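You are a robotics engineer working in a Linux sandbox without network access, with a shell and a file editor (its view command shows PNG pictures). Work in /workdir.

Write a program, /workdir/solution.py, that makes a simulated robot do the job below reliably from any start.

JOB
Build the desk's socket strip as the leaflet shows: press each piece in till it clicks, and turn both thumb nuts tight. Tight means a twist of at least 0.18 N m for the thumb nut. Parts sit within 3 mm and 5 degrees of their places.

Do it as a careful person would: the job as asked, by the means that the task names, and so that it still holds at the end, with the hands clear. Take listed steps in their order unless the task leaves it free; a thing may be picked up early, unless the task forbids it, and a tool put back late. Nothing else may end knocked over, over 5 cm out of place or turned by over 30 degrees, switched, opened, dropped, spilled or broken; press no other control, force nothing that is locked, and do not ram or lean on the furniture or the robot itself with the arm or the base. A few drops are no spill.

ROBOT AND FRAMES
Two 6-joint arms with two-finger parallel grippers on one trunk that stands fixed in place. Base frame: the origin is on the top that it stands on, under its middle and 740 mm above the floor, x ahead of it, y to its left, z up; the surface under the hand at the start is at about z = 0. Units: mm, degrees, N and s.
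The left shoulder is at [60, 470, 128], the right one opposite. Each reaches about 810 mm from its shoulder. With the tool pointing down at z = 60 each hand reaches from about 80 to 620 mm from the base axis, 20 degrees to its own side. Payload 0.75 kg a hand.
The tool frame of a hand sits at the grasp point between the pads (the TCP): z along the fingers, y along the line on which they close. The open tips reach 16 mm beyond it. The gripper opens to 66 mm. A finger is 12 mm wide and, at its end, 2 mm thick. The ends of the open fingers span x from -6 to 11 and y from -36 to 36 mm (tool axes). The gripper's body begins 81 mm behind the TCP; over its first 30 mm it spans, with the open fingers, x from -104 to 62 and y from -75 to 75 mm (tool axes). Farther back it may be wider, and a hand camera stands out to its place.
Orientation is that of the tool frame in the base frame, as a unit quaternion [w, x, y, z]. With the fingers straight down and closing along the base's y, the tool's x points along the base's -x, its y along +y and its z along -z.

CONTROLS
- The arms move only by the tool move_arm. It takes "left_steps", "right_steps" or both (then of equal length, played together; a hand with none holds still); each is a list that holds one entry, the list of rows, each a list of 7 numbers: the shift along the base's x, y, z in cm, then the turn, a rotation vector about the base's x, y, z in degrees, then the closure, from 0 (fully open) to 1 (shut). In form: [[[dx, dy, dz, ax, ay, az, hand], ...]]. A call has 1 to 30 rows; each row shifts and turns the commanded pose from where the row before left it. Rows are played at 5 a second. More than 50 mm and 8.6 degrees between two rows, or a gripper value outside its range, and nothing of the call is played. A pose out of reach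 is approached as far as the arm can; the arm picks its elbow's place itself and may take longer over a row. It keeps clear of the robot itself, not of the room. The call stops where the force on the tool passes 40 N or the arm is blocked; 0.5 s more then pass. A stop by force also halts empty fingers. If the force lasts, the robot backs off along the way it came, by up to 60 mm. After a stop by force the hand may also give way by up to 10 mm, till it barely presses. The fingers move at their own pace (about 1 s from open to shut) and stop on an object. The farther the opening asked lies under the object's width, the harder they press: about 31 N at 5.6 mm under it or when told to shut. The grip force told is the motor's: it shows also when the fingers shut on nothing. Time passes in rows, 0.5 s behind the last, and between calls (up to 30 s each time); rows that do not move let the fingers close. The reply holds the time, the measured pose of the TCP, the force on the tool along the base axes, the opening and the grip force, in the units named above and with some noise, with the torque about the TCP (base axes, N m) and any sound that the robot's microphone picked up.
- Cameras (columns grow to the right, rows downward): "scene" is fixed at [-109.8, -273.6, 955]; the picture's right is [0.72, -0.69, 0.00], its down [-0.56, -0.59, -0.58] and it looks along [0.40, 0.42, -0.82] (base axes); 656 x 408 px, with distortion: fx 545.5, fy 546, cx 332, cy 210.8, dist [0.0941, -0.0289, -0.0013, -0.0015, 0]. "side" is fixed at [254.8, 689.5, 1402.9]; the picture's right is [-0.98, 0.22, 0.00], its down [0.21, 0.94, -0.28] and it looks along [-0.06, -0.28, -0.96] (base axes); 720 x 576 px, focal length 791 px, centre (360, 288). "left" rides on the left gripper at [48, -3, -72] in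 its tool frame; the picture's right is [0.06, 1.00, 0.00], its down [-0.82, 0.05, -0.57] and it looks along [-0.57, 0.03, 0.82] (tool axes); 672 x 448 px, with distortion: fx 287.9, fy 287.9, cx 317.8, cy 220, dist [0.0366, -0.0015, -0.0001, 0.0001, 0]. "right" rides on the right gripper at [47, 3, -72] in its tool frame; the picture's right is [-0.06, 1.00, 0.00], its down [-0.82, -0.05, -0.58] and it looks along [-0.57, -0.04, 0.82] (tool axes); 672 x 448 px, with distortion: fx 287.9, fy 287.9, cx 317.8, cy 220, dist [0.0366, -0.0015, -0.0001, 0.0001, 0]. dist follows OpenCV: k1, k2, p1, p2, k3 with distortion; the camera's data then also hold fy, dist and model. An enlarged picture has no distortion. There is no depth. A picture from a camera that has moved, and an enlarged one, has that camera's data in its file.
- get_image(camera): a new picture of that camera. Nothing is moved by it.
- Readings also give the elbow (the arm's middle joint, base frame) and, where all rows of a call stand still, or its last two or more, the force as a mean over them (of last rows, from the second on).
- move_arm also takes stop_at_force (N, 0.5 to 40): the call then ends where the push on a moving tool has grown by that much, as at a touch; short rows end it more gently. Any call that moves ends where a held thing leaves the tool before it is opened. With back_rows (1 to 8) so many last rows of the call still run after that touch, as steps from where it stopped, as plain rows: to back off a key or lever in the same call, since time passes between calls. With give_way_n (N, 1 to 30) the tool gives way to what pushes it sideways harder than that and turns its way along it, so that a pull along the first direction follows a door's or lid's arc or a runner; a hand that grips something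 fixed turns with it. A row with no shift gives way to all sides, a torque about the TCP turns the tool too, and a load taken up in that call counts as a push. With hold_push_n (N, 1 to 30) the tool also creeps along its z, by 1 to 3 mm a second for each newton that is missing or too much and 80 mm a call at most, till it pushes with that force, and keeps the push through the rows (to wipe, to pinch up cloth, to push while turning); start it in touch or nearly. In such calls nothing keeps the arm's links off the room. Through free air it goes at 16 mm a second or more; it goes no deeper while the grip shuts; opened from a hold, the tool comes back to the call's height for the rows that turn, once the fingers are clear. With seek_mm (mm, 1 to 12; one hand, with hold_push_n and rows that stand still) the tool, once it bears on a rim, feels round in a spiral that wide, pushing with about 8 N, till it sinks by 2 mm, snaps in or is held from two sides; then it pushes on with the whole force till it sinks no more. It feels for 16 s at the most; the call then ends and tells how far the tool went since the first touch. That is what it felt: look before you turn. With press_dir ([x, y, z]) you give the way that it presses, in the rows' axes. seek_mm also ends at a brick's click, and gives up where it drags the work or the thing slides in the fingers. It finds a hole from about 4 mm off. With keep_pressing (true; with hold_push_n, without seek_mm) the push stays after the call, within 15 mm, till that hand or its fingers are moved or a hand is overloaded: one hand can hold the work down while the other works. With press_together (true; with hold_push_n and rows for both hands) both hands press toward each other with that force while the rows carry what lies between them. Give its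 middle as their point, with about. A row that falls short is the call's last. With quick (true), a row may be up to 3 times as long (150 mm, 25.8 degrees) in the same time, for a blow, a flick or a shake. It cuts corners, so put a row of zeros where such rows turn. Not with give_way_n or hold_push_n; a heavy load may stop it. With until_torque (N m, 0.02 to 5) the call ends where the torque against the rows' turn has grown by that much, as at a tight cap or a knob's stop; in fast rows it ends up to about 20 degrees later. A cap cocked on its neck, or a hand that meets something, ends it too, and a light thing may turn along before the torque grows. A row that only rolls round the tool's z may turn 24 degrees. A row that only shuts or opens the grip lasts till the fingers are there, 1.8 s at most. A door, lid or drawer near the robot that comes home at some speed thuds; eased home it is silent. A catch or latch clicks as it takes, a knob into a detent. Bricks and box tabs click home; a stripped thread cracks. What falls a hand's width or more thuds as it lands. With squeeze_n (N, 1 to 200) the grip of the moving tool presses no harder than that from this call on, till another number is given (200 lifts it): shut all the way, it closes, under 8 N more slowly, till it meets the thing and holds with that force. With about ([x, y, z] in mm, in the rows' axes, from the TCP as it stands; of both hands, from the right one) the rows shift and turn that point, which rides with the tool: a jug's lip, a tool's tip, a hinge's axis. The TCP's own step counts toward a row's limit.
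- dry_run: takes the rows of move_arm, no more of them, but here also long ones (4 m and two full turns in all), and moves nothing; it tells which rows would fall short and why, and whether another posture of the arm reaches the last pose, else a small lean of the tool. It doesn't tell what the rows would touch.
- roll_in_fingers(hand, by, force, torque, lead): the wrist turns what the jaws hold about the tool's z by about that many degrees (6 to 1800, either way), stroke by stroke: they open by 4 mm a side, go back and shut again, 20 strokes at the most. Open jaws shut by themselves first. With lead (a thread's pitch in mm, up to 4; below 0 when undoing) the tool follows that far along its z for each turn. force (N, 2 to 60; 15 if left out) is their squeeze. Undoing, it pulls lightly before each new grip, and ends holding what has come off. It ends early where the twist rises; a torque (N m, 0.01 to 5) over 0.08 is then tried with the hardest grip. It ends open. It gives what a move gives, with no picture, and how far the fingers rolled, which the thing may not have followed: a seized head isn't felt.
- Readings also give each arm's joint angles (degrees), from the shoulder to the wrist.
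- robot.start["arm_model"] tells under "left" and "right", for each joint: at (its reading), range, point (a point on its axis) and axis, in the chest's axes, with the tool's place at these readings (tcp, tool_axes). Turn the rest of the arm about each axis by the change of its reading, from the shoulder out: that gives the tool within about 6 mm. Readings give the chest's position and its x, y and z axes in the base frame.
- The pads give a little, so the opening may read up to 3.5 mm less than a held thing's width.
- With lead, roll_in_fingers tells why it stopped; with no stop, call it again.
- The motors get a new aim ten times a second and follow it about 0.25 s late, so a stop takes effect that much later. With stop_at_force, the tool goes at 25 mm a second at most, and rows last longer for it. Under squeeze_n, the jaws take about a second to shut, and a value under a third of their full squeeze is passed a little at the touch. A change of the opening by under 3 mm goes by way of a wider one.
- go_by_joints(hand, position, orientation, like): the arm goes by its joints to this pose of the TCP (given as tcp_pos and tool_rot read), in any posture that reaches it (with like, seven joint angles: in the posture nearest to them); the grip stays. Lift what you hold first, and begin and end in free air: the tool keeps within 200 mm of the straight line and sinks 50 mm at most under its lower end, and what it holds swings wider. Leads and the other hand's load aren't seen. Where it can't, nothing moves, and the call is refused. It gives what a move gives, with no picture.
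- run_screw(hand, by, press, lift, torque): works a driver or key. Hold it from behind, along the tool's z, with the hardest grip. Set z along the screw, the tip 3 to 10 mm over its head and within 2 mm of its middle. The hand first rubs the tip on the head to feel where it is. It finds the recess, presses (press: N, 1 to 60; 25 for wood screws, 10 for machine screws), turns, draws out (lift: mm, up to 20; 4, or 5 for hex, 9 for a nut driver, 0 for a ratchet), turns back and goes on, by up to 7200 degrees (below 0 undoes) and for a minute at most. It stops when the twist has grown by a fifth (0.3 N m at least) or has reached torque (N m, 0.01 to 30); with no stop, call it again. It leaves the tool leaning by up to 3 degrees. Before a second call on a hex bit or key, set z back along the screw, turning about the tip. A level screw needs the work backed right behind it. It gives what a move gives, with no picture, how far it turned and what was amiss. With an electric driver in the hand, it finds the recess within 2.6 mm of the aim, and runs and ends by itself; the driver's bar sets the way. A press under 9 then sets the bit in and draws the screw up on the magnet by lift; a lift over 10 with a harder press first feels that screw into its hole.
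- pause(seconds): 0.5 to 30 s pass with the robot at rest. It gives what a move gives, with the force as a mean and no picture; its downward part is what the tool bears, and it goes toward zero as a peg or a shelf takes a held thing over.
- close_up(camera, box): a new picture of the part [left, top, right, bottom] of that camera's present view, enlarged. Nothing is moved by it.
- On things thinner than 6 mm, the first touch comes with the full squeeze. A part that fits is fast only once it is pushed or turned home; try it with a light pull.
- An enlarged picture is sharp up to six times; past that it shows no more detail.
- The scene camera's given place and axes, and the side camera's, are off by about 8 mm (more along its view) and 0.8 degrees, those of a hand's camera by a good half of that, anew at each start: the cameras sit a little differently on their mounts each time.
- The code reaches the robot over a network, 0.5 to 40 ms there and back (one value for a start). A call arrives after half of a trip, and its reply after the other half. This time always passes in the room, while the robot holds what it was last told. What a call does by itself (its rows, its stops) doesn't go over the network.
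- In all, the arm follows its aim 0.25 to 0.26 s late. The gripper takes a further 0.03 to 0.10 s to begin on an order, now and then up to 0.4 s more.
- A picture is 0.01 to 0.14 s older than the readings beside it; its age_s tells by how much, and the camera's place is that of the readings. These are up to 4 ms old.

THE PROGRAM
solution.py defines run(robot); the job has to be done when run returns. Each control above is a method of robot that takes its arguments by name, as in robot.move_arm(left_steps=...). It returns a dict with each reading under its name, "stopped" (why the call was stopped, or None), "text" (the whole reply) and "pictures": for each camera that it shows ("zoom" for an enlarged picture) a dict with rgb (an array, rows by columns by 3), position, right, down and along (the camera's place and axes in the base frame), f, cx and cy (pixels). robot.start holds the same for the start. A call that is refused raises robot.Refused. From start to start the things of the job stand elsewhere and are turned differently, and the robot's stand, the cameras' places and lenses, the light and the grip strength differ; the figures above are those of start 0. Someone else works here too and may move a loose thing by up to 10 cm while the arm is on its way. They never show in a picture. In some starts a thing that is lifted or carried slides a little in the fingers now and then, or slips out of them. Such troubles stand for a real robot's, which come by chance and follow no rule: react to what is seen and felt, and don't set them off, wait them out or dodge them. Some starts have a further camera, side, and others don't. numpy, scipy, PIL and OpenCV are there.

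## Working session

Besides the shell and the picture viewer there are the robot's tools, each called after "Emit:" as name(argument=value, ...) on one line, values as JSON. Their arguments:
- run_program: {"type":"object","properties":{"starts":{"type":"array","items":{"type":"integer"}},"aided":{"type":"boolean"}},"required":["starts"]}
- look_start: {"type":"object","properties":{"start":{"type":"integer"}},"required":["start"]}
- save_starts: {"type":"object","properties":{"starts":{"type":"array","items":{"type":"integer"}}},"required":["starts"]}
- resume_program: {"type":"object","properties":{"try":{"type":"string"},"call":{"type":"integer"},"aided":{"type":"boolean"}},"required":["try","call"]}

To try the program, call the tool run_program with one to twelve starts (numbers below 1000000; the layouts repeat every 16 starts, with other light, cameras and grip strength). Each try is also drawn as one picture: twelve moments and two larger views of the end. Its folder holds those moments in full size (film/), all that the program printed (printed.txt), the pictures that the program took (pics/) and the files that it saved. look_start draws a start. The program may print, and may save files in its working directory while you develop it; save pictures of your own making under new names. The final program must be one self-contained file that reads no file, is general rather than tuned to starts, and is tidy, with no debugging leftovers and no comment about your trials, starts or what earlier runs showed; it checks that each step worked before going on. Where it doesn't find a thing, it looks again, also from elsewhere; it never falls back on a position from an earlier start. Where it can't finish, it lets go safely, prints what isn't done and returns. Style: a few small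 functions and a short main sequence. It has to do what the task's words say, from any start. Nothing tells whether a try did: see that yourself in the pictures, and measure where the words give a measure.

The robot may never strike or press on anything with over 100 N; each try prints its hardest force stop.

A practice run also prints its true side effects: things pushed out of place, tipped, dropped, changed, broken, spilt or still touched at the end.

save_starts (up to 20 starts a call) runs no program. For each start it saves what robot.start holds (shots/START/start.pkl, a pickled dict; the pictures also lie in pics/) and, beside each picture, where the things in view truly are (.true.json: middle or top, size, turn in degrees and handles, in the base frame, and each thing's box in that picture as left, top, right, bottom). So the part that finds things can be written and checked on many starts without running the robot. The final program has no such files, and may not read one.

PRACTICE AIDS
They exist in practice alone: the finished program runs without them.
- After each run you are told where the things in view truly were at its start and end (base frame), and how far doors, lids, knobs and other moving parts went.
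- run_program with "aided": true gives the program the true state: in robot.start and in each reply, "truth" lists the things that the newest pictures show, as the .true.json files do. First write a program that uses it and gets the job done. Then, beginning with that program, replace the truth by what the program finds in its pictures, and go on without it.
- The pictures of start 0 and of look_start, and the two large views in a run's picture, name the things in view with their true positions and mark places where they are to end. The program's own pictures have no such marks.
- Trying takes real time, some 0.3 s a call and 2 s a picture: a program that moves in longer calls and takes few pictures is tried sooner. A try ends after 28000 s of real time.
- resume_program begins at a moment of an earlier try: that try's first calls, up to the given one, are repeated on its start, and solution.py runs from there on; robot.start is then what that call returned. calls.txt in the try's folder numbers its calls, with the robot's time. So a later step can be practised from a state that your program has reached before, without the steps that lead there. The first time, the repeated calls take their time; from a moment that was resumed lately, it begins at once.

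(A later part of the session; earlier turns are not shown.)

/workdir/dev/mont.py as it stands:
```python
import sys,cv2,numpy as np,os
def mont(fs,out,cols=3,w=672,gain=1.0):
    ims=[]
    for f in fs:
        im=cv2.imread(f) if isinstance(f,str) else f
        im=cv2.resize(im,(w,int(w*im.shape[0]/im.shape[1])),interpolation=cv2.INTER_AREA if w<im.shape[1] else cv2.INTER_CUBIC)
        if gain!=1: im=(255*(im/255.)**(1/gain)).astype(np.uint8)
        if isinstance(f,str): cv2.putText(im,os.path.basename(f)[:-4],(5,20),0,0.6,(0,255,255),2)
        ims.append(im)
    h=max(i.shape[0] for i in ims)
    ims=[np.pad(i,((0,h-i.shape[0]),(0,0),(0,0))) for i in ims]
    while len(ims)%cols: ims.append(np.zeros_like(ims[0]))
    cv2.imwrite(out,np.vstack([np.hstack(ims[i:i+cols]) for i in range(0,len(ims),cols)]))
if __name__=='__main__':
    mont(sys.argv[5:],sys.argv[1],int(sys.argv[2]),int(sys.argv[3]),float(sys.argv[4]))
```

Emit:
run_program(starts=[16,18,23,24,33,36,45,47])

```text
start 16: the program ran to its end; ended at 1781 s after 984 calls; force stops 0; side effects: none; picture: runs/024_start16/film.png
truly, at the start (base frame, mm): socket trough middle [287.0, 245.0, 26.0], turned -91.0 degrees; face frame middle [378.0, 228.0, 8.0], turned -92.0 degrees; black switch module middle [179.0, 573.0, 19.0], turned 138.0 degrees; grey fuse module middle [408.0, 482.0, 17.0], turned -84.0 degrees; white socket module middle [498.0, 579.0, 17.0], turned -47.0 degrees; red socket module middle [230.0, 498.0, 17.0], turned 77.0 degrees; green charging module middle [61.0, 325.0, 17.0], turned -61.0 degrees; blue network module middle [343.0, 587.0, 17.0], turned -17.0 degrees; thumb nut middle [533.0, -42.0, 8.0], turned -21.0 degrees; yellow network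 insert middle [200.0, 18.0, 15.0], turned -21.0 degrees; thumb nut middle [448.0, 22.0, 8.0], turned -4.0 degrees; yellow network insert middle [221.0, 88.0, 15.0], turned -22.0 degrees; white charger middle [440.0, -150.0, 12.0], turned 120.0 degrees; black charger middle [250.0, -134.0, 12.0], turned -126.0 degrees; orange fuse carrier middle [383.0, 13.0, 15.0], turned 100.0 degrees; red spray head middle [251.0, -240.0, 37.0], turned -90.0 degrees
truly, at the end (base frame, mm): socket trough middle [280.0, 249.0, 26.0], turned -93.0 degrees; face frame middle [280.0, 248.0, 32.0], turned -93.0 degrees; black switch module middle [286.0, 371.0, 28.0], turned 87.0 degrees; grey fuse module middle [284.0, 322.0, 25.0], turned 177.0 degrees; white socket module middle [281.0, 274.0, 25.0], turned 87.0 degrees; red socket module middle [279.0, 225.0, 25.0], turned -93.0 degrees; green charging module middle [276.0, 176.0, 25.0], turned 87.0 degrees; blue network module middle [273.0, 127.0, 25.0], turned -93.0 degrees; thumb nut middle [271.0, 81.0, 48.0], turned 88.0 degrees; yellow network insert middle [274.0, 138.0, 41.0], turned 87.0 degrees; thumb nut middle [289.0, 417.0, 48.0], turned -12.0 degrees; yellow network insert middle [273.0, 116.0, 42.0], turned 87.0 degrees; white charger middle [281.0, 274.0, 52.0], turned -93.0 degrees; black charger middle [279.0, 225.0, 57.0], turned -93.0 degrees; orange fuse carrier middle [284.0, 322.0, 42.0], turned 23.0 degrees; red label bottle middle [330.0, -328.0, 67.0], turned -90.0 degrees
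Trouble: the left arm fell short.
Trouble: the left arm fell short.
Trouble: the left arm fell short.
Trouble: the left arm fell short.
Trouble: the left arm fell short.
Trouble: the left arm fell short.
Trouble: the left arm fell short.
The socket strip is built.

start 18: the program ran to its end; ended at 1329 s after 808 calls; force stops 0; side effects: none; picture: runs/024_start18/film.png
truly, at the start (base frame, mm): socket trough middle [306.0, 240.0, 26.0], turned -83.0 degrees; face frame middle [407.0, 264.0, 8.0], turned -91.0 degrees; black switch module middle [489.0, 390.0, 19.0], turned 95.0 degrees; grey fuse module middle [180.0, 241.0, 17.0], turned 163.0 degrees; white socket module middle [241.0, 546.0, 17.0], turned -12.0 degrees; red socket module middle [190.0, 383.0, 17.0], turned -76.0 degrees; green charging module middle [482.0, 298.0, 17.0], turned -14.0 degrees; blue network module middle [479.0, 560.0, 17.0], turned 153.0 degrees; thumb nut middle [485.0, 146.0, 8.0], turned 55.0 degrees; yellow network insert middle [156.0, 17.0, 15.0], turned 57.0 degrees; thumb nut middle [500.0, -118.0, 8.0], turned -29.0 degrees; yellow network insert middle [90.0, -12.0, 15.0], turned -105.0 degrees; white charger middle [160.0, 106.0, 12.0], turned -155.0 degrees; black charger middle [531.0, 10.0, 12.0], turned -10.0 degrees; orange fuse carrier middle [228.0, 8.0, 15.0], turned 69.0 degrees; spray caddy middle [299.0, -500.0, 21.0], turned -90.0 degrees
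truly, at the end (base frame, mm): socket trough middle [302.0, 241.0, 26.0], turned -83.0 degrees; face frame middle [301.0, 242.0, 32.0], turned -83.0 degrees; black switch module middle [287.0, 363.0, 27.0], turned 97.0 degrees; grey fuse module middle [293.0, 314.0, 25.0], turned -173.0 degrees; white socket module middle [299.0, 266.0, 25.0], turned -83.0 degrees; red socket module middle [305.0, 217.0, 25.0], turned 97.0 degrees; green charging module middle [311.0, 168.0, 25.0], turned 97.0 degrees; blue network module middle [317.0, 120.0, 25.0], turned 97.0 degrees; thumb nut middle [322.0, 75.0, 48.0], turned 150.0 degrees; yellow network insert middle [318.0, 109.0, 41.0], turned 97.0 degrees; thumb nut middle [282.0, 408.0, 48.0], turned -145.0 degrees; yellow network insert middle [315.0, 131.0, 41.0], turned -83.0 degrees; white charger middle [299.0, 266.0, 52.0], turned -83.0 degrees; black charger middle [305.0, 217.0, 57.0], turned 97.0 degrees; orange fuse carrier middle [293.0, 314.0, 41.0], turned -173.0 degrees; spray caddy middle [299.0, -500.0, 21.0], turned -90.0 degrees
The socket strip is built.

start 23: the program ran to its end; ended at 1393 s after 884 calls; force stops 0; side effects: none; picture: runs/024_start23/film.png
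truly, at the start (base frame, mm): socket trough middle [316.0, 233.0, 26.0], turned -88.0 degrees; face frame middle [454.0, 231.0, 8.0], turned -83.0 degrees; black switch module middle [511.0, 557.0, 19.0], turned -27.0 degrees; grey fuse module middle [212.0, 528.0, 17.0], turned -134.0 degrees; white socket module middle [421.0, 483.0, 17.0], turned -146.0 degrees; red socket module middle [524.0, 472.0, 17.0], turned -155.0 degrees; green charging module middle [212.0, 217.0, 17.0], turned 169.0 degrees; blue network module middle [340.0, 554.0, 17.0], turned -95.0 degrees; thumb nut middle [92.0, 119.0, 8.0], turned 102.0 degrees; yellow network insert middle [331.0, -141.0, 15.0], turned -52.0 degrees; thumb nut middle [202.0, 146.0, 8.0], turned 167.0 degrees; yellow network insert middle [459.0, 19.0, 15.0], turned -91.0 degrees; white charger middle [112.0, -85.0, 12.0], turned -140.0 degrees; black charger middle [505.0, -124.0, 12.0], turned -162.0 degrees; orange fuse carrier middle [206.0, -34.0, 15.0], turned 114.0 degrees; blue label bottle middle [420.0, -328.0, 67.0], turned -90.0 degrees
truly, at the end (base frame, mm): socket trough middle [316.0, 234.0, 26.0], turned -89.0 degrees; face frame middle [316.0, 234.0, 32.0], turned -89.0 degrees; black switch module middle [313.0, 357.0, 28.0], turned 91.0 degrees; grey fuse module middle [314.0, 308.0, 25.0], turned 91.0 degrees; white socket module middle [315.0, 259.0, 25.0], turned -89.0 degrees; red socket module middle [316.0, 210.0, 25.0], turned 92.0 degrees; green charging module middle [318.0, 161.0, 25.0], turned 91.0 degrees; blue network module middle [319.0, 112.0, 25.0], turned 91.0 degrees; thumb nut middle [320.0, 66.0, 48.0], turned 6.0 degrees; yellow network insert middle [319.0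, 123.0, 41.0], turned -89.0 degrees; thumb nut middle [311.0, 402.0, 48.0], turned 85.0 degrees; yellow network insert middle [319.0, 101.0, 42.0], turned -89.0 degrees; white charger middle [315.0, 259.0, 52.0], turned -89.0 degrees; black charger middle [316.0, 210.0, 57.0], turned 92.0 degrees; orange fuse carrier middle [314.0, 308.0, 41.0], turned -70.0 degrees; red label bottle middle [330.0, -328.0, 67.0], turned -90.0 degrees
The socket strip is built.

start 24: the program ran to its end; ended at 1497 s after 856 calls; force stops 0; side effects: none; picture: runs/024_start24/film.png
truly, at the start (base frame, mm): socket trough middle [296.0, 101.0, 26.0], turned -90.0 degrees; face frame middle [384.0, 129.0, 8.0], turned -86.0 degrees; black switch module middle [480.0, 314.0, 19.0], turned -158.0 degrees; grey fuse module middle [99.0, 310.0, 17.0], turned 100.0 degrees; white socket module middle [613.0, 409.0, 17.0], turned -28.0 degrees; red socket module middle [217.0, 499.0, 17.0], turned -164.0 degrees; green charging module middle [419.0, 403.0, 17.0], turned 163.0 degrees; blue network module middle [294.0, 414.0, 17.0], turned 139.0 degrees; thumb nut middle [505.0, -164.0, 8.0], turned -151.0 degrees; yellow network insert middle [466.0, 166.0, 15.0], turned 162.0 degrees; thumb nut middle [114.0, 30.0, 8.0], turned -126.0 degrees; yellow network insert middle [173.0, -60.0, 15.0], turned 173.0 degrees; white charger middle [359.0, -205.0, 12.0], turned -136.0 degrees; black charger middle [118.0, -243.0, 12.0], turned -160.0 degrees; orange fuse carrier middle [418.0, -156.0, 23.0], turned -32.0 degrees; blue label bottle middle [420.0, -428.0, 67.0], turned -90.0 degrees
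truly, at the end (base frame, mm): socket trough middle [292.0, 104.0, 26.0], turned -90.0 degrees; face frame middle [292.0, 103.0, 32.0], turned -90.0 degrees; black switch module middle [292.0, 226.0, 28.0], turned -90.0 degrees; grey fuse module middle [292.0, 177.0, 25.0], turned 90.0 degrees; white socket module middle [292.0, 128.0, 25.0], turned -90.0 degrees; red socket module middle [292.0, 79.0, 25.0], turned 89.0 degrees; green charging module middle [292.0, 30.0, 25.0], turned 90.0 degrees; blue network module middle [292.0, -19.0, 25.0], turned 90.0 degrees; thumb nut middle [292.0, -64.0, 48.0], turned 170.0 degrees; yellow network insert middle [291.0, -8.0, 42.0], turned -90.0 degrees; thumb nut middle [292.0, 272.0, 48.0], turned 140.0 degrees; yellow network insert middle [292.0, -30.0, 41.0], turned 90.0 degrees; white charger middle [292.0, 129.0, 53.0], turned 90.0 degrees; black charger middle [292.0, 80.0, 58.0], turned 89.0 degrees; orange fuse carrier middle [292.0, 177.0, 41.0], turned 99.0 degrees; red label bottle middle [330.0, -428.0, 67.0], turned -90.0 degrees
Trouble: the orange fuse carrier is not where it was.
Trouble: the orange fuse carrier is not where it was.
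Trouble: the orange fuse carrier was not found.
The socket strip is built.

start 33: the program ran to its end; ended at 1887 s after 949 calls; force stops 0; side effects: none; picture: runs/024_start33/film.png
truly, at the start (base frame, mm): socket trough middle [310.0, 84.0, 26.0], turned -92.0 degrees; face frame middle [438.0, 175.0, 8.0], turned -87.0 degrees; black switch module middle [74.0, 229.0, 19.0], turned -60.0 degrees; grey fuse module middle [584.0, 386.0, 17.0], turned 56.0 degrees; white socket module middle [236.0, 387.0, 17.0], turned 133.0 degrees; red socket module middle [428.0, 453.0, 17.0], turned -35.0 degrees; green charging module middle [167.0, 136.0, 17.0], turned 143.0 degrees; blue network module middle [313.0, 379.0, 17.0], turned -81.0 degrees; thumb nut middle [506.0, -232.0, 8.0], turned 94.0 degrees; yellow network insert middle [184.0, -123.0, 15.0], turned 7.0 degrees; thumb nut middle [455.0, -76.0, 8.0], turned 158.0 degrees; yellow network insert middle [102.0, -191.0, 15.0], turned -100.0 degrees; white charger middle [442.0, -249.0, 12.0], turned -161.0 degrees; black charger middle [220.0, -5.0, 12.0], turned 174.0 degrees; orange fuse carrier middle [92.0, 84.0, 15.0], turned -120.0 degrees; green spray head middle [431.0, -340.0, 37.0], turned -90.0 degrees
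truly, at the end (base frame, mm): socket trough middle [302.0, 80.0, 26.0], turned -92.0 degrees; face frame middle [303.0, 79.0, 32.0], turned -92.0 degrees; black switch module middle [307.0, 202.0, 27.0], turned -92.0 degrees; grey fuse module middle [305.0, 153.0, 25.0], turned 88.0 degrees; white socket module middle [303.0, 104.0, 25.0], turned 88.0 degrees; red socket module middle [301.0, 55.0, 25.0], turned -92.0 degrees; green charging module middle [299.0, 6.0, 25.0], turned 87.0 degrees; blue network module middle [297.0, -43.0, 25.0], turned 88.0 degrees; thumb nut middle [296.0, -88.0, 48.0], turned -51.0 degrees; yellow network insert middle [297.0, -54.0, 41.0], turned -92.0 degrees; thumb nut middle [309.0, 248.0, 48.0], turned 123.0 degrees; yellow network insert middle [298.0, -32.0, 41.0], turned 88.0 degrees; white charger middle [303.0, 105.0, 52.0], turned 88.0 degrees; black charger middle [301.0, 55.0, 57.0], turned 88.0 degrees; orange fuse carrier middle [305.0, 153.0, 41.0], turned -95.0 degrees; red label bottle middle [330.0, -428.0, 67.0], turned -90.0 degrees
Trouble: the left arm was stopped: stopped in row 5 (left hand): the held thing left the tool; the commanded pose is now the measured one.
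Trouble: the right arm was stopped: stopped in row 9 (right hand): the held thing left the tool; the commanded pose is now the measured one.
Trouble: the fingers did not close on the white charger.
Trouble: the left arm was stopped: stopped in row 12 (left hand): the held thing left the tool; the commanded pose is now the measured one.
Trouble: the left arm was stopped: stopped in row 1 (left hand): the held thing left the tool; the commanded pose is now the measured one.
The socket strip is built.

start 36: the program ran to its end; ended at 1715 s after 923 calls; force stops 0; side effects: none; picture: runs/024_start36/film.png
truly, at the start (base frame, mm): socket trough middle [230.0, 170.0, 26.0], turned -90.0 degrees; face frame middle [355.0, 170.0, 8.0], turned -90.0 degrees; black switch module middle [276.0, 452.0, 19.0], turned -57.0 degrees; grey fuse module middle [440.0, 427.0, 17.0], turned 73.0 degrees; white socket module middle [418.0, 507.0, 17.0], turned 155.0 degrees; red socket module middle [434.0, 179.0, 17.0], turned 45.0 degrees; green charging module middle [153.0, 345.0, 17.0], turned -112.0 degrees; blue network module middle [355.0, 428.0, 17.0], turned -121.0 degrees; thumb nut middle [294.0, 60.0, 8.0], turned 11.0 degrees; yellow network insert middle [233.0, -46.0, 15.0], turned -35.0 degrees; thumb nut middle [362.0, -146.0, 8.0], turned 41.0 degrees; yellow network insert middle [147.0, 155.0, 15.0], turned -121.0 degrees; white charger middle [437.0, 3.0, 12.0], turned -34.0 degrees; black charger middle [93.0, -50.0, 12.0], turned -12.0 degrees; orange fuse carrier middle [476.0, -164.0, 15.0], turned 43.0 degrees; blue label bottle middle [370.0, -378.0, 67.0], turned -90.0 degrees
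truly, at the end (base frame, mm): socket trough middle [227.0, 168.0, 26.0], turned -90.0 degrees; face frame middle [227.0, 169.0, 32.0], turned -90.0 degrees; black switch module middle [226.0, 291.0, 27.0], turned -90.0 degrees; grey fuse module middle [226.0, 242.0, 25.0], turned -89.0 degrees; white socket module middle [227.0, 193.0, 25.0], turned 89.0 degrees; red socket module middle [227.0, 144.0, 25.0], turned 90.0 degrees; green charging module middle [227.0, 95.0, 25.0], turned 91.0 degrees; blue network module middle [227.0, 46.0, 25.0], turned 90.0 degrees; thumb nut middle [226.0, 336.0, 48.0], turned -104.0 degrees; yellow network insert middle [227.0, 57.0, 41.0], turned -90.0 degrees; thumb nut middle [227.0, 0.0, 48.0], turned 77.0 degrees; yellow network insert middle [227.0, 35.0, 41.0], turned -90.0 degrees; white charger middle [227.0, 192.0, 52.0], turned -91.0 degrees; black charger middle [227.0, 144.0, 57.0], turned 90.0 degrees; orange fuse carrier middle [226.0, 242.0, 41.0], turned -146.0 degrees; red label bottle middle [280.0, -378.0, 67.0], turned -90.0 degrees
Trouble: the orange fuse carrier is not where it was.
Trouble: the orange fuse carrier is not where it was.
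Trouble: the orange fuse carrier is not where it was.
Trouble: the orange fuse carrier was not found.
The socket strip is built.

start 45: the program ran to its end; ended at 1418 s after 511 calls; force stops 0; side effects: none; picture: runs/024_start45/film.png
truly, at the start (base frame, mm): socket trough middle [176.0, 131.0, 26.0], turned -75.0 degrees; face frame middle [403.0, 129.0, 8.0], turned -91.0 degrees; black switch module middle [478.0, 292.0, 19.0], turned -76.0 degrees; grey fuse module middle [577.0, 387.0, 17.0], turned -46.0 degrees; white socket module middle [321.0, 198.0, 17.0], turned 16.0 degrees; red socket module middle [339.0, 405.0, 17.0], turned -169.0 degrees; green charging module middle [482.0, 125.0, 17.0], turned -101.0 degrees; blue network module middle [434.0, 424.0, 17.0], turned -126.0 degrees; thumb nut middle [210.0, -104.0, 8.0], turned -114.0 degrees; yellow network insert middle [301.0, -28.0, 15.0], turned 131.0 degrees; thumb nut middle [115.0, -141.0, 8.0], turned -45.0 degrees; yellow network insert middle [509.0, -68.0, 15.0], turned 165.0 degrees; white charger middle [560.0, -163.0, 12.0], turned -88.0 degrees; black charger middle [308.0, -230.0, 12.0], turned -119.0 degrees; orange fuse carrier middle [329.0, 13.0, 15.0], turned -86.0 degrees; leaflet middle [629.0, 120.0, 133.0], turned -90.0 degrees
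truly, at the end (base frame, mm): socket trough middle [176.0, 131.0, 26.0], turned -75.0 degrees; face frame middle [403.0, 129.0, 8.0], turned -91.0 degrees; black switch module middle [145.0, 249.0, 28.0], turned 104.0 degrees; grey fuse module middle [157.0, 202.0, 25.0], turned 105.0 degrees; white socket module middle [169.0, 154.0, 25.0], turned -75.0 degrees; red socket module middle [182.0, 107.0, 25.0], turned -76.0 degrees; green charging module middle [194.0, 60.0, 25.0], turned 104.0 degrees; blue network module middle [410.0, 515.0, 17.0], turned -89.0 degrees; thumb nut middle [210.0, -104.0, 8.0], turned -114.0 degrees; yellow network insert middle [301.0, -28.0, 15.0], turned 131.0 degrees; thumb nut middle [115.0, -141.0, 8.0], turned -45.0 degrees; yellow network insert middle [509.0, -68.0, 15.0], turned 165.0 degrees; white charger middle [560.0, -163.0, 12.0], turned -88.0 degrees; black charger middle [308.0, -230.0, 12.0], turned -119.0 degrees; orange fuse carrier middle [329.0, 13.0, 15.0], turned -86.0 degrees; red label bottle middle [330.0, -428.0, 67.0], turned -90.0 degrees
Trouble: the blue network module does not sit in the fingers as it should.
Not fitted: blue network module, face frame, thumb nut, thumb nut, yellow network insert, yellow network insert, orange fuse carrier, white charger, black charger.

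start 47: the program ran to its end; ended at 1632 s after 965 calls; force stops 0; side effects: none; picture: runs/024_start47/film.png
truly, at the start (base frame, mm): socket trough middle [298.0, 114.0, 26.0], turned -85.0 degrees; face frame middle [402.0, 103.0, 8.0], turned -90.0 degrees; black switch module middle [200.0, 221.0, 19.0], turned -149.0 degrees; grey fuse module middle [120.0, 304.0, 17.0], turned -41.0 degrees; white socket module middle [319.0, 355.0, 17.0], turned 30.0 degrees; red socket module middle [345.0, 479.0, 17.0], turned 110.0 degrees; green charging module middle [473.0, 388.0, 17.0], turned -93.0 degrees; blue network module middle [239.0, 445.0, 17.0], turned -148.0 degrees; thumb nut middle [215.0, -135.0, 8.0], turned -158.0 degrees; yellow network insert middle [201.0, -185.0, 15.0], turned -79.0 degrees; thumb nut middle [307.0, -210.0, 8.0], turned -88.0 degrees; yellow network insert middle [465.0, 96.0, 15.0], turned -95.0 degrees; white charger middle [162.0, -247.0, 12.0], turned -47.0 degrees; black charger middle [534.0, -237.0, 12.0], turned 33.0 degrees; orange fuse carrier middle [468.0, -206.0, 15.0], turned 61.0 degrees; leaflet middle [608.0, 79.0, 133.0], turned -86.0 degrees
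truly, at the end (base frame, mm): socket trough middle [296.0, 110.0, 26.0], turned -87.0 degrees; face frame middle [297.0, 109.0, 32.0], turned -87.0 degrees; black switch module middle [290.0, 232.0, 28.0], turned -87.0 degrees; grey fuse module middle [293.0, 183.0, 25.0], turned -87.0 degrees; white socket module middle [295.0, 134.0, 25.0], turned -87.0 degrees; red socket module middle [298.0, 85.0, 25.0], turned 93.0 degrees; green charging module middle [300.0, 37.0, 25.0], turned -86.0 degrees; blue network module middle [303.0, -12.0, 25.0], turned -88.0 degrees; thumb nut middle [305.0, -58.0, 48.0], turned 167.0 degrees; yellow network insert middle [303.0, -23.0, 41.0], turned -88.0 degrees; thumb nut middle [288.0, 278.0, 48.0], turned -130.0 degrees; yellow network insert middle [303.0, -1.0, 41.0], turned 92.0 degrees; white charger middle [295.0, 134.0, 52.0], turned 93.0 degrees; black charger middle [298.0, 85.0, 57.0], turned 93.0 degrees; orange fuse carrier middle [293.0, 183.0, 41.0], turned 29.0 degrees; red label bottle middle [330.0, -428.0, 67.0], turned -90.0 degrees
Trouble: the grey fuse module is not where it was.
Trouble: the blue network module did not go in.
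Trouble: the thumb nut is not where it was.
Trouble: the thumb nut is not where it was.
Trouble: the thumb nut is not where it was.
Trouble: there is no clear way for the right hand.
The socket strip is built.
```

```bash
cd /workdir; cat dev/lg.sh; grep -n "blue network" runs/024_start45/log.txt | head -5; awk '/blue network module$/{f=1} f' runs/024_start45/log.txt | cut -c1-170 | head -120
```

```text
#!/bin/sh
# usage: lg.sh folder from to   (call numbers)
awk -v a=$2 -v b=$3 '/^== cp/{n=substr($2,3)+0} n>=a&&n<=b' /workdir/runs/$1/log.txt | sed 's/np.float64//; s/\.jpg//; s/  */ /g; s/\[ /[/g; s/ module//; s/yellow network //; s/the commanded pose is now the measured one//' | cut -c1-${4:-170}
8:  find blue network module [443.1 423.5  16.9] yaw 55 tilt 0
115:     f146_49.jpg blue network module s0.63 c1.00 sh1.00 m4.9 [ 1.2 -1.2 -1.3  0.2  0.2 -2.4]
116:     f146_50.jpg blue network module s0.50 c0.99 sh1.00 m3.2 [ 0.9 -1.2 -1.  -0.1  0.1 -2.4]
188:== cp253 cpu=98 blue network module
189: fetch #253 t=433.9 blue network module [444.7 423.7  16.7] yaw 53 tilt 0
== cp253 cpu=98 blue network module
 fetch #253 t=433.9 blue network module [444.7 423.7  16.7] yaw 53 tilt 0
     f255_88.jpg blue network module s0.73 c0.89 sh1.00 m5.7 [-1.8 -0.3 -1.4 -0.2 -0.2  1. ]
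     f255_89.jpg blue network module s0.64 c0.90 sh1.00 m4.5 [-1.8 -0.4 -1.2 -0.  -0.2  0.8]
     f257_90.jpg blue network module s0.76 c0.89 sh1.00 m6.2 [-0.8 -0.5 -0.2  0.1 -0.2  0.2]
     f257_91.jpg blue network module s0.58 c0.89 sh1.00 m3.7 [-0.8 -0.6 -0.3  0.3 -0.2  0.2]
   -> [('left', 'width', np.float64(45.0), 'gap', 44.7, 'lean', 0)]
== cp266 cpu=99 blue network module
     f267_92.jpg blue network module s0.65 c0.89 sh1.00 m4.5 [-0.5  0.   3.8  0.2  0.   0.1]
 set_down #267 t=451.5 left
     f269_93.jpg blue network module s0.71 c0.92 sh1.00 m5.6 [-0.7 -1.5  0.1 -0.3 -0.3  0.1]
== cp272 cpu=104 blue network module
 fetch #272 t=467.0 blue network module [420. 510.  17.] yaw -90 tilt 0
     f275_94.jpg blue network module s0.78 c0.85 sh1.00 m6.3 [-0.5 -0.4 -0.4  0.  -0.1 -0.2]
     f275_95.jpg blue network module s0.65 c0.87 sh1.00 m4.6 [-0.5 -0.4 -0.2 -0.1 -0.2 -0.2]
     f277_96.jpg blue network module s0.80 c0.96 sh1.00 m6.9 [-0.3  0.1 -0.6  0.5 -0.2 -0.1]
     f277_97.jpg blue network module s0.60 c0.95 sh1.00 m4.1 [-0.3  0.1 -0.7  0.6 -0.2  0. ]
   -> [('left', 'width', np.float64(45.0), 'gap', 45.2, 'lean', 0)]
== cp280 cpu=105 blue network module
     f281_98.jpg blue network module s0.27 c0.48 sh0.99 m-3.3 [-0.3 -2.8 -5.7 13.  -0.3 -0.7]
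     f281_99.jpg blue network module s0.35 c0.86 sh0.95 m-0.3 [ -0.4  -7.2 -22.5 -18.1  -1.1   1.8]
 recover #281 t=481.8 left
  #282  t: 483.1 | mean force: [0.35, 0.1, -2.01] | finger_gap: 0.2 | stopped in row 1: the held thing left the tool
== cp284 cpu=105 blue network module
 search #284 t=485.8 blue network module [415.4 507.5  20. ] yaw -90 tilt 0 MISSING
  find blue network module [405.8 505.6  13. ] yaw 95 tilt 0
  study True blue network module [405.5 505.5  16.8] yaw 95 tilt 0 20.4
== cp297 cpu=246 blue network module
 fetch #297 t=549.2 blue network module [405.5 505.5  16.8] yaw 95 tilt 0
     f299_100.jpg blue network module s0.76 c0.88 sh1.00 m6.2 [ 0.   1.   0.   0.1 -0.3  0.2]
     f299_101.jpg blue network module s0.67 c0.89 sh1.00 m4.9 [ 0.1  1.1  0.2 -0.  -0.2  0.2]
     f299_102.jpg blue network module s0.92 c0.89 sh1.00 m6.7 [ 0.1  1.   0.2  0.  -0.3  0.2]
     f299_103.jpg blue network module s0.92 c0.89 sh1.00 m6.7 [ 0.1  1.   0.2  0.  -0.3  0.2]
   -> []
== cp299 cpu=247 blue network module
 fetch #299 t=581.4 blue network module [405.6 506.5  17. ] yaw 95 tilt 179
     f302_104.jpg blue network module s0.96 c0.97 sh1.00 m5.9 [ 1.4 -0.7 -0.7  0.3 -0.5  0.4]
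     f302_105.jpg blue network module s0.96 c0.97 sh1.00 m5.9 [ 1.4 -0.7 -0.7  0.3 -0.5  0.4]
     f302_106.jpg blue network module s0.85 c0.97 sh1.00 m6.6 [ 1.4 -0.6 -0.7  0.2 -0.3  0.4]
     f302_107.jpg blue network module s0.55 c0.97 sh1.00 m3.3 [ 1.4 -0.7 -0.7  0.2 -0.3  0.5]
   -> []
== cp302 cpu=251 blue network module
 fetch #302 t=595.1 blue network module [407.1 506.1  16.2] yaw 95 tilt 2
     f304_108.jpg blue network module s0.78 c0.88 sh1.00 m6.3 [-0.6 -1.  -0.3 -1.   1.5 -0.2]
     f304_109.jpg blue network module s0.65 c0.88 sh1.00 m4.6 [-0.6 -1.  -0.2 -1.1  1.5 -0.1]
     f304_110.jpg blue network module s0.95 c0.88 sh1.00 m7.0 [-0.6 -1.  -0.2 -1.1  1.5 -0.2]
     f304_111.jpg blue network module s0.95 c0.88 sh1.00 m7.0 [-0.6 -1.  -0.2 -1.1  1.5 -0.2]
   -> []
== cp304 cpu=252 blue network module
 fetch #304 t=599.3 blue network module [406.5 505.2  16. ] yaw 5 tilt 180
   -> []
== cp304 cpu=252 blue network module
 search #304 t=599.3 blue network module [406.5 505.2  16. ] yaw 5 tilt 180 MISSING
  find blue network module [406.  505.3  12.9] yaw 94 tilt 1
  study True blue network module [406.3 506.7  15.9] yaw 95 tilt 1 19.7
== cp317 cpu=363 blue network module
 fetch #317 t=661.2 blue network module [406.3 506.7  15.9] yaw 95 tilt 1
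     f319_112.jpg blue network module s0.75 c0.87 sh1.00 m5.8 [-0.5 -0.   1.  -0.3 -0.1  0.2]
     f319_113.jpg blue network module s0.65 c0.87 sh1.00 m4.5 [-0.5 -0.   1.2 -0.4 -0.1  0.3]
     f319_114.jpg blue network module s0.90 c0.87 sh1.00 m6.4 [-0.5 -0.   1.1 -0.4 -0.1  0.2]
     f319_115.jpg blue network module s0.90 c0.87 sh1.00 m6.4 [-0.5 -0.   1.1 -0.4 -0.1  0.2]
   -> []
== cp319 cpu=364 blue network module
 fetch #319 t=694.0 blue network module [405.8 506.6  17.1] yaw 95 tilt 179
     f321_116.jpg blue network module s1.00 c0.99 sh1.00 m6.3 [ 0.4 -0.1 -1.3  0.1  0.2  0.1]
     f321_117.jpg blue network module s1.00 c0.99 sh1.00 m6.3 [ 0.4 -0.1 -1.3  0.1  0.2  0.1]
     f321_118.jpg blue network module s0.83 c0.99 sh1.00 m6.5 [ 0.4 -0.1 -1.3  0.2  0.2  0.1]
     f321_119.jpg blue network module s0.56 c0.99 sh1.00 m3.5 [ 0.4 -0.1 -1.2  0.1  0.1  0. ]
     f323_120.jpg blue network module s0.96 c0.93 sh1.00 m5.8 [-0.2 -0.1  0.   0.5  0.1  0.1]
     f323_121.jpg blue network module s0.96 c0.93 sh1.00 m5.8 [-0.2 -0.1  0.   0.5  0.1  0.1]
     f323_122.jpg blue network module s0.89 c0.94 sh1.00 m7.0 [-0.2 -0.   0.1  0.5  0.2  0.1]
     f323_123.jpg blue network module s0.56 c0.92 sh1.00 m3.1 [-0.2 -0.1  0.   0.6  0.1  0.1]
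   -> []
== cp324 cpu=369 blue network module
 fetch #324 t=706.6 blue network module [405.8 506.6  16.6] yaw 95 tilt 1
     f327_124.jpg blue network module s0.78 c0.90 sh1.00 m6.5 [ 1.  -1.5 -0.4 -1.   0.2  0.2]
     f327_125.jpg blue network module s0.67 c0.90 sh1.00 m4.9 [ 1.  -1.5 -0.3 -1.   0.2  0.1]
     f327_126.jpg blue network module s0.96 c0.90 sh1.00 m7.1 [ 1.  -1.5 -0.3 -1.1  0.2  0.1]
     f327_127.jpg blue network module s0.96 c0.90 sh1.00 m7.1 [ 1.  -1.5 -0.3 -1.1  0.2  0.1]
   -> []
== cp327 cpu=370 blue network module
 fetch #327 t=716.4 blue network module [406.7 505.2  16.3] yaw 95 tilt 180
   -> []
== cp327 cpu=370 blue network module
 search #327 t=716.4 blue network module [406.7 505.2  16.3] yaw 95 tilt 180 MISSING
  find blue network module [406.7 505.2  16.3] yaw 95 tilt 180 MISSING
  find blue network module [399.2 506.9   2.3] yaw 57 tilt 94
  study True blue network module [406.2 506.7  16.9] yaw 95 tilt 0 20.8
== cp367 cpu=608 blue network module
 fetch #367 t=871.8 blue network module [406.2 506.7  16.9] yaw 95 tilt 0
     f369_128.jpg blue network module s0.77 c0.87 sh1.00 m6.2 [-0.7  0.3  0.5 -0.2 -0.3  0.2]
     f369_129.jpg blue network module s0.65 c0.87 sh1.00 m4.5 [-0.7  0.3  0.6 -0.3 -0.3  0.1]
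     f369_130.jpg blue network module s0.90 c0.87 sh1.00 m6.4 [-0.7  0.3  0.6 -0.3 -0.4  0.1]
     f369_131.jpg blue network module s0.90 c0.87 sh1.00 m6.4 [-0.7  0.3  0.6 -0.3 -0.4  0.1]
     f371_132.jpg blue network module s0.78 c0.94 sh1.00 m6.5 [ 0.1  0.3  0.2  0.5 -0.3  0.1]
     f371_133.jpg blue network module s0.60 c0.94 sh1.00 m4.0 [ 0.1  0.3  0.1  0.6 -0.2  0.1]
     f371_134.jpg blue network module s0.84 c0.94 sh1.00 m5.8 [ 0.1  0.3  0.1  0.6 -0.2  0.1]
     f371_135.jpg blue network module s0.84 c0.94 sh1.00 m5.8 [ 0.1  0.3  0.1  0.6 -0.2  0.1]
   -> [('left', 'width', np.float64(45.0), 'gap', 44.6, 'lean', 1)]
== cp383 cpu=610 blue network module
     f384_136.jpg blue network module s0.74 c0.90 sh1.00 m5.6 [-1.1 -0.2  4.2  0.3  0.2  0. ]
 set_down #384 t=920.4 left
     f386_137.jpg blue network module s0.76 c0.91 sh1.00 m6.4 [ 0.  -0.2 -0.  -0.1 -0.1  0. ]
== cp389 cpu=613 blue network module
 fetch #389 t=929.5 blue network module [420. 510.  17.] yaw 90 tilt 0
     f392_138.jpg blue network module s0.79 c0.84 sh1.00 m6.2 [ 3.7  0.8 -0.9 -0.3 -0.1  0.3]
     f392_139.jpg blue network module s0.66 c0.84 sh1.00 m4.5 [ 3.7  0.8 -0.9 -0.4 -0.   0.3]
     f392_140.jpg blue network module s0.96 c0.84 sh1.00 m6.9 [ 3.7  0.8 -0.8 -0.4 -0.1  0.3]
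     f392_141.jpg blue network module s0.96 c0.84 sh1.00 m6.9 [ 3.7  0.8 -0.8 -0.4 -0.1  0.3]
   -> []
== cp392 cpu=614 blue network module
 fetch #392 t=938.1 blue network module [423.5 510.8  16.2] yaw 0 tilt 179
     f394_142.jpg blue network module s0.98 c0.92 sh1.00 m5.7 [0.6 0.7 0.9 0.8 0.1 0.2]
     f394_143.jpg blue network module s0.98 c0.92 sh1.00 m5.7 [0.6 0.7 0.9 0.8 0.1 0.2]
     f394_144.jpg blue network module s0.56 c0.92 sh1.00 m3.1 [0.6 0.6 0.9 0.6 0.1 0.2]
     f394_145.jpg blue network module s0.87 c0.92 sh1.00 m6.6 [0.6 0.7 0.7 0.7 0.1 0.1]
   -> []
== cp394 cpu=619 blue network module
 fetch #394 t=946.3 blue network module [424.  511.9  16.6] yaw 90 tilt 2
     f397_146.jpg blue network module s0.76 c0.88 sh1.00 m5.9 [-1.2  0.6  0.9 -1.8 -1.1 -0.3]
```

```bash
cd /workdir && dev/lg.sh 024_start45 394 600 | grep -v "^ f[0-9]" | head -90; python3 dev/mont.py v/a.png 3 600 1.0 runs/024_start45/f299_100.jpg runs/024_start45/f299_102.jpg runs/024_start45/f277_96.jpg runs/024_start45/f302_104.jpg runs/024_start45/f302_106.jpg runs/024_start45/f281_98.jpg
```

```text
== cp394 cpu=619 blue network
 fetch #394 t=946.3 blue network [424. 511.9 16.6] yaw 90 tilt 2
 -> []
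== cp397 cpu=619 blue network
 fetch #397 t=956.2 blue network [422.9 512.5 17.6] yaw 90 tilt 179
 -> []
== cp397 cpu=619 blue network
 search #397 t=956.2 blue network [422.9 512.5 17.6] yaw 90 tilt 179 MISSING
 find blue network [422.2 510.9 16.9] yaw 90 tilt 0
 study True blue network [423.2 511.2 15.9] yaw 90 tilt 1 21.0
== cp410 cpu=769 blue network
 fetch #410 t=1018.7 blue network [423.2 511.2 15.9] yaw 90 tilt 1
 -> []
== cp413 cpu=770 blue network
 fetch #413 t=1060.3 blue network [423.2 510.9 16.5] yaw 90 tilt 179
 -> [('left', 'width', (45.0), 'gap', 45.1, 'lean', 49)]
== cp425 cpu=775 blue network
 set_down #426 t=1084.6 left
== cp432 cpu=779 blue network
 fetch #432 t=1100.8 blue network [420. 510. 22.5] yaw -90 tilt 90
 -> []
== cp438 cpu=784 blue network
 fetch #438 t=1119.0 blue network [421.3 508.2 22.4] yaw 0 tilt 94
 -> []
== cp441 cpu=788 blue network
 fetch #441 t=1131.9 blue network [420.8 507.5 21.1] yaw 85 tilt 87
 -> []
== cp448 cpu=794 blue network
 fetch #448 t=1154.9 blue network [421.6 505.6 21.7] yaw 0 tilt 92
 -> []
== cp448 cpu=794 blue network
 search #448 t=1154.9 blue network [421.6 505.6 21.7] yaw 0 tilt 92 MISSING
 find blue network [419.5 504.4 16.1] yaw 19 tilt 90
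 study True blue network [420.3 506.8 21. ] yaw -53 tilt 92 13.9
== cp460 cpu=954 blue network
 fetch #460 t=1212.6 blue network [420.3 506.8 21. ] yaw -53 tilt 92
 -> [('left', 'width', (45.0), 'gap', 44.5, 'lean', 41)]
== cp469 cpu=959 blue network
 set_down #470 t=1254.5 left
== cp476 cpu=964 blue network
 fetch #476 t=1273.1 blue network [420. 510. 17.] yaw -90 tilt 0
 -> []
== cp479 cpu=965 blue network
 fetch #479 t=1284.3 blue network [416.3 514.4 18.2] yaw -179 tilt 179
 -> []
== cp482 cpu=970 blue network
 fetch #482 t=1298.5 blue network [417.3 513.5 16.7] yaw -89 tilt 2
 -> []
== cp484 cpu=971 blue network
 fetch #484 t=1302.7 blue network [417.1 512.9 16.6] yaw -89 tilt 179
 -> []
== cp484 cpu=971 blue network
 search #484 t=1302.7 blue network [417.1 512.9 16.6] yaw -89 tilt 179 MISSING
 find blue network [415.1 511.8 16.9] yaw 90 tilt 0
 study True blue network [416.8 512.6 16.3] yaw 91 tilt 1 19.7
== cp496 cpu=1121 blue network
 fetch #496 t=1360.8 blue network [416.8 512.6 16.3] yaw 91 tilt 1
 -> [('left', 'width', (45.0), 'gap', 44.1, 'lean', 0)]
 put_back #504 t=1401.6 left
 #507 {'hold_push_n': 3} t: 1407.7 | mean force: [0.5, -0.06, 1.24] | finger_gap: 44.1
END 511 1417.6
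```

View /workdir/v/a.png

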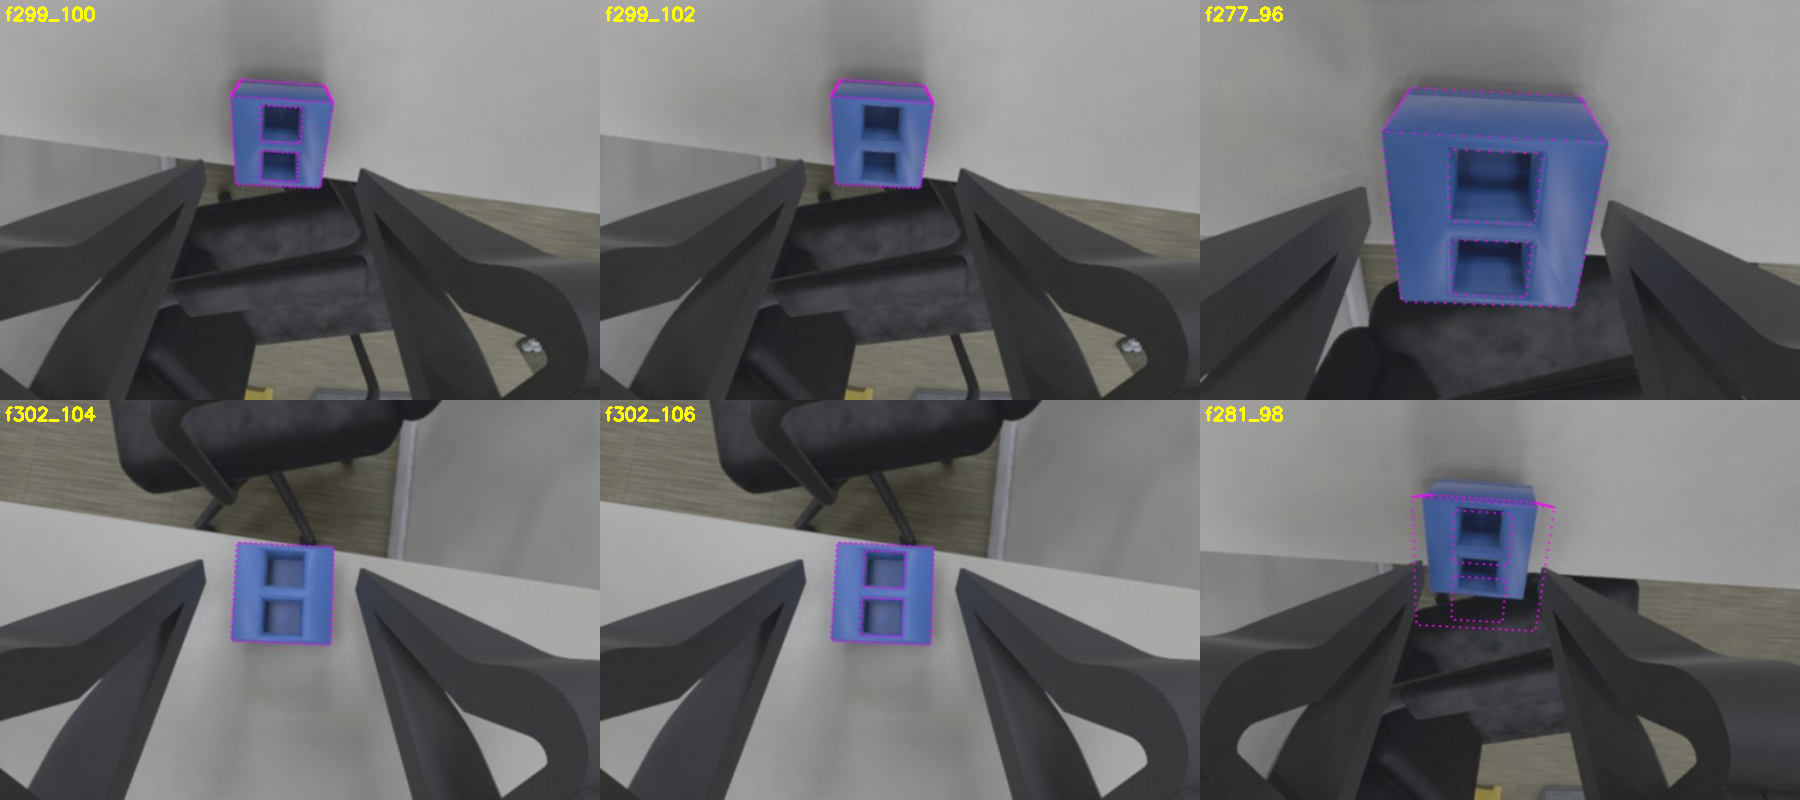

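```bash
cd /workdir && grep -n -B6 -A3 '^!!' runs/024_start16/log.txt | sed 's/np.float64//; s/  */ /g' | cut -c1-190 | head -110
```

```text
110- -> ('sits', 'white socket module', (0.1), array([ 0.2, 0.1, 0.1, -0.3, -0.7, 0.3]))
111-== cp155 cpu=82 red socket module
112- fetch #155 t=269.1 red socket module [227.9 496.4 16.8] yaw 77 tilt 0
113- f157_47.jpg red socket module s0.93 c0.95 sh0.73 m6.7 [ 0.4 0.7 1.2 0.1 -0.2 0.5]
114- f157_48.jpg red socket module s0.75 c0.95 sh0.73 m4.7 [ 0.4 0.7 1.1 0.2 -0.3 0.4]
115- f157_49.jpg trough s0.66 c0.94 sh0.75 m9.6 [ 0.2 1.8 0.7 -0. -0.1 -0.4]
116:!! #158 Trouble('the left arm fell short')
117- recover #158 t=276.8 left
118-== cp160 cpu=83 red socket module
119- fetch #160 t=279.3 red socket module [227.2 496. 16.7] yaw 77 tilt 0
120- f162_50.jpg red socket module s0.93 c0.98 sh0.82 m7.2 [ 0. 0. 0. 0.1 -0.1 0.2]
121- f162_51.jpg red socket module s0.78 c0.98 sh0.82 m5.6 [ 0. 0. -0. 0.1 -0. 0.2]
122- f162_52.jpg trough s0.67 c0.89 sh0.76 m9.6 [-0. -0.4 0.2 -0. 0. -0. ]
123:!! #163 Trouble('the left arm fell short')
124- recover #163 t=282.9 left
125-== cp165 cpu=84 red socket module
126- fetch #165 t=285.4 red socket module [227.3 496.1 16.7] yaw 77 tilt 0
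127- f167_53.jpg red socket module s0.92 c0.96 sh0.78 m6.9 [-0.2 -0.1 0. -0. 0. 0.1]
128- f167_54.jpg red socket module s0.77 c0.96 sh0.78 m5.3 [-0.1 -0.1 -0. 0. 0. 0.1]
129- f167_55.jpg trough s0.68 c0.94 sh0.78 m10.4 [-0. 0.2 0.4 -0. -0.1 -0. ]
130:!! #168 Trouble('the left arm fell short')
131- recover #168 t=288.9 left
132-== cp170 cpu=85 red socket module
133- fetch #170 t=291.4 red socket module [227.2 496. 16.7] yaw 77 tilt 0
--
140- fetch #183 t=351.8 red socket module [226.4 496.3 17.1] yaw -102 tilt 0
141- f186_56.jpg red socket module s0.92 c0.97 sh0.79 m7.0 [ 0.3 0.5 0.5 0.1 0. -0.3]
142- f186_57.jpg red socket module s0.77 c0.97 sh0.79 m5.4 [ 0.3 0.5 0.4 0.2 0. -0.2]
143- f186_58.jpg red socket module s0.97 c0.97 sh0.75 m6.6 [ 0.3 0.5 0.4 0.2 0. -0.2]
144- f186_59.jpg red socket module s0.97 c0.97 sh0.75 m6.6 [ 0.3 0.5 0.4 0.2 0. -0.2]
145- f186_60.jpg trough s0.69 c0.87 sh0.77 m10.0 [ 0.1 -1.1 -0. 0. 0.1 0.1]
146:!! #187 Trouble('the left arm fell short')
147- recover #187 t=395.7 left
148-== cp189 cpu=276 red socket module
149- fetch #189 t=398.2 red socket module [226.6 496.8 17.1] yaw -103 tilt 0
150- f191_61.jpg red socket module s0.93 c0.97 sh0.81 m7.1 [ 0.3 0.1 0.1 0. 0. -0. ]
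151- f191_62.jpg red socket module s0.77 c0.97 sh0.81 m5.5 [ 0.3 0.1 0. 0.1 0. -0. ]
152- f191_63.jpg red socket module s0.96 c0.97 sh0.77 m6.7 [ 0.3 0.1 0. 0.1 0. -0. ]
153- f191_64.jpg red socket module s0.96 c0.97 sh0.77 m6.7 [ 0.3 0.1 0. 0.1 0. -0. ]
154- f191_65.jpg trough s0.68 c0.93 sh0.77 m10.3 [ 0.1 0.4 0.1 -0. 0. 0. ]
155:!! #192 Trouble('the left arm fell short')
156- recover #192 t=401.9 left
157-== cp194 cpu=277 red socket module
158- fetch #194 t=404.4 red socket module [226.7 496.8 17.1] yaw -103 tilt 0
159- f196_66.jpg red socket module s0.93 c0.97 sh0.82 m7.1 [-0.2 0.1 0.1 0. 0. -0. ]
160- f196_67.jpg red socket module s0.77 c0.97 sh0.82 m5.5 [-0.2 0.1 0. 0.1 -0. -0. ]
161- f196_68.jpg red socket module s0.96 c0.97 sh0.78 m6.7 [-0.2 0.1 0. 0.1 -0. -0. ]
162- f196_69.jpg red socket module s0.96 c0.97 sh0.78 m6.7 [-0.2 0.1 0. 0.1 -0. -0. ]
163- f196_70.jpg trough s0.67 c0.91 sh0.81 m10.1 [-0.1 -0.6 0.1 -0. 0. -0. ]
164:!! #197 Trouble('the left arm fell short')
165- recover #197 t=407.9 left
166-== cp199 cpu=278 red socket module
167- fetch #199 t=410.5 red socket module [226.6 496.9 17. ] yaw -103 tilt 0
--
175- fetch #240 t=571.6 red socket module [225.2 496.7 15.6] yaw -103 tilt 0
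176- f244_71.jpg red socket module s0.92 c0.97 sh0.80 m6.7 [ 1.2 -0. 2.4 0.4 -0.2 -0.2]
177- f244_72.jpg red socket module s0.77 c0.97 sh0.79 m5.0 [ 1.2 -0. 2.3 0.4 -0.2 -0.2]
178- f244_73.jpg red socket module s0.96 c0.97 sh0.75 m6.2 [ 1.2 -0. 2.3 0.4 -0.2 -0.2]
179- f244_74.jpg red socket module s0.96 c0.97 sh0.75 m6.2 [ 1.2 -0. 2.3 0.4 -0.2 -0.2]
180- f244_75.jpg trough s0.70 c0.92 sh0.72 m10.4 [-1. 2.4 -0.3 0.1 0.1 -0. ]
181:!! #245 Trouble('the left arm fell short')
182- recover #245 t=618.8 left
183-== cp247 cpu=554 red socket module
184- fetch #247 t=621.3 red socket module [226. 495.5 15.7] yaw -103 tilt 0
```

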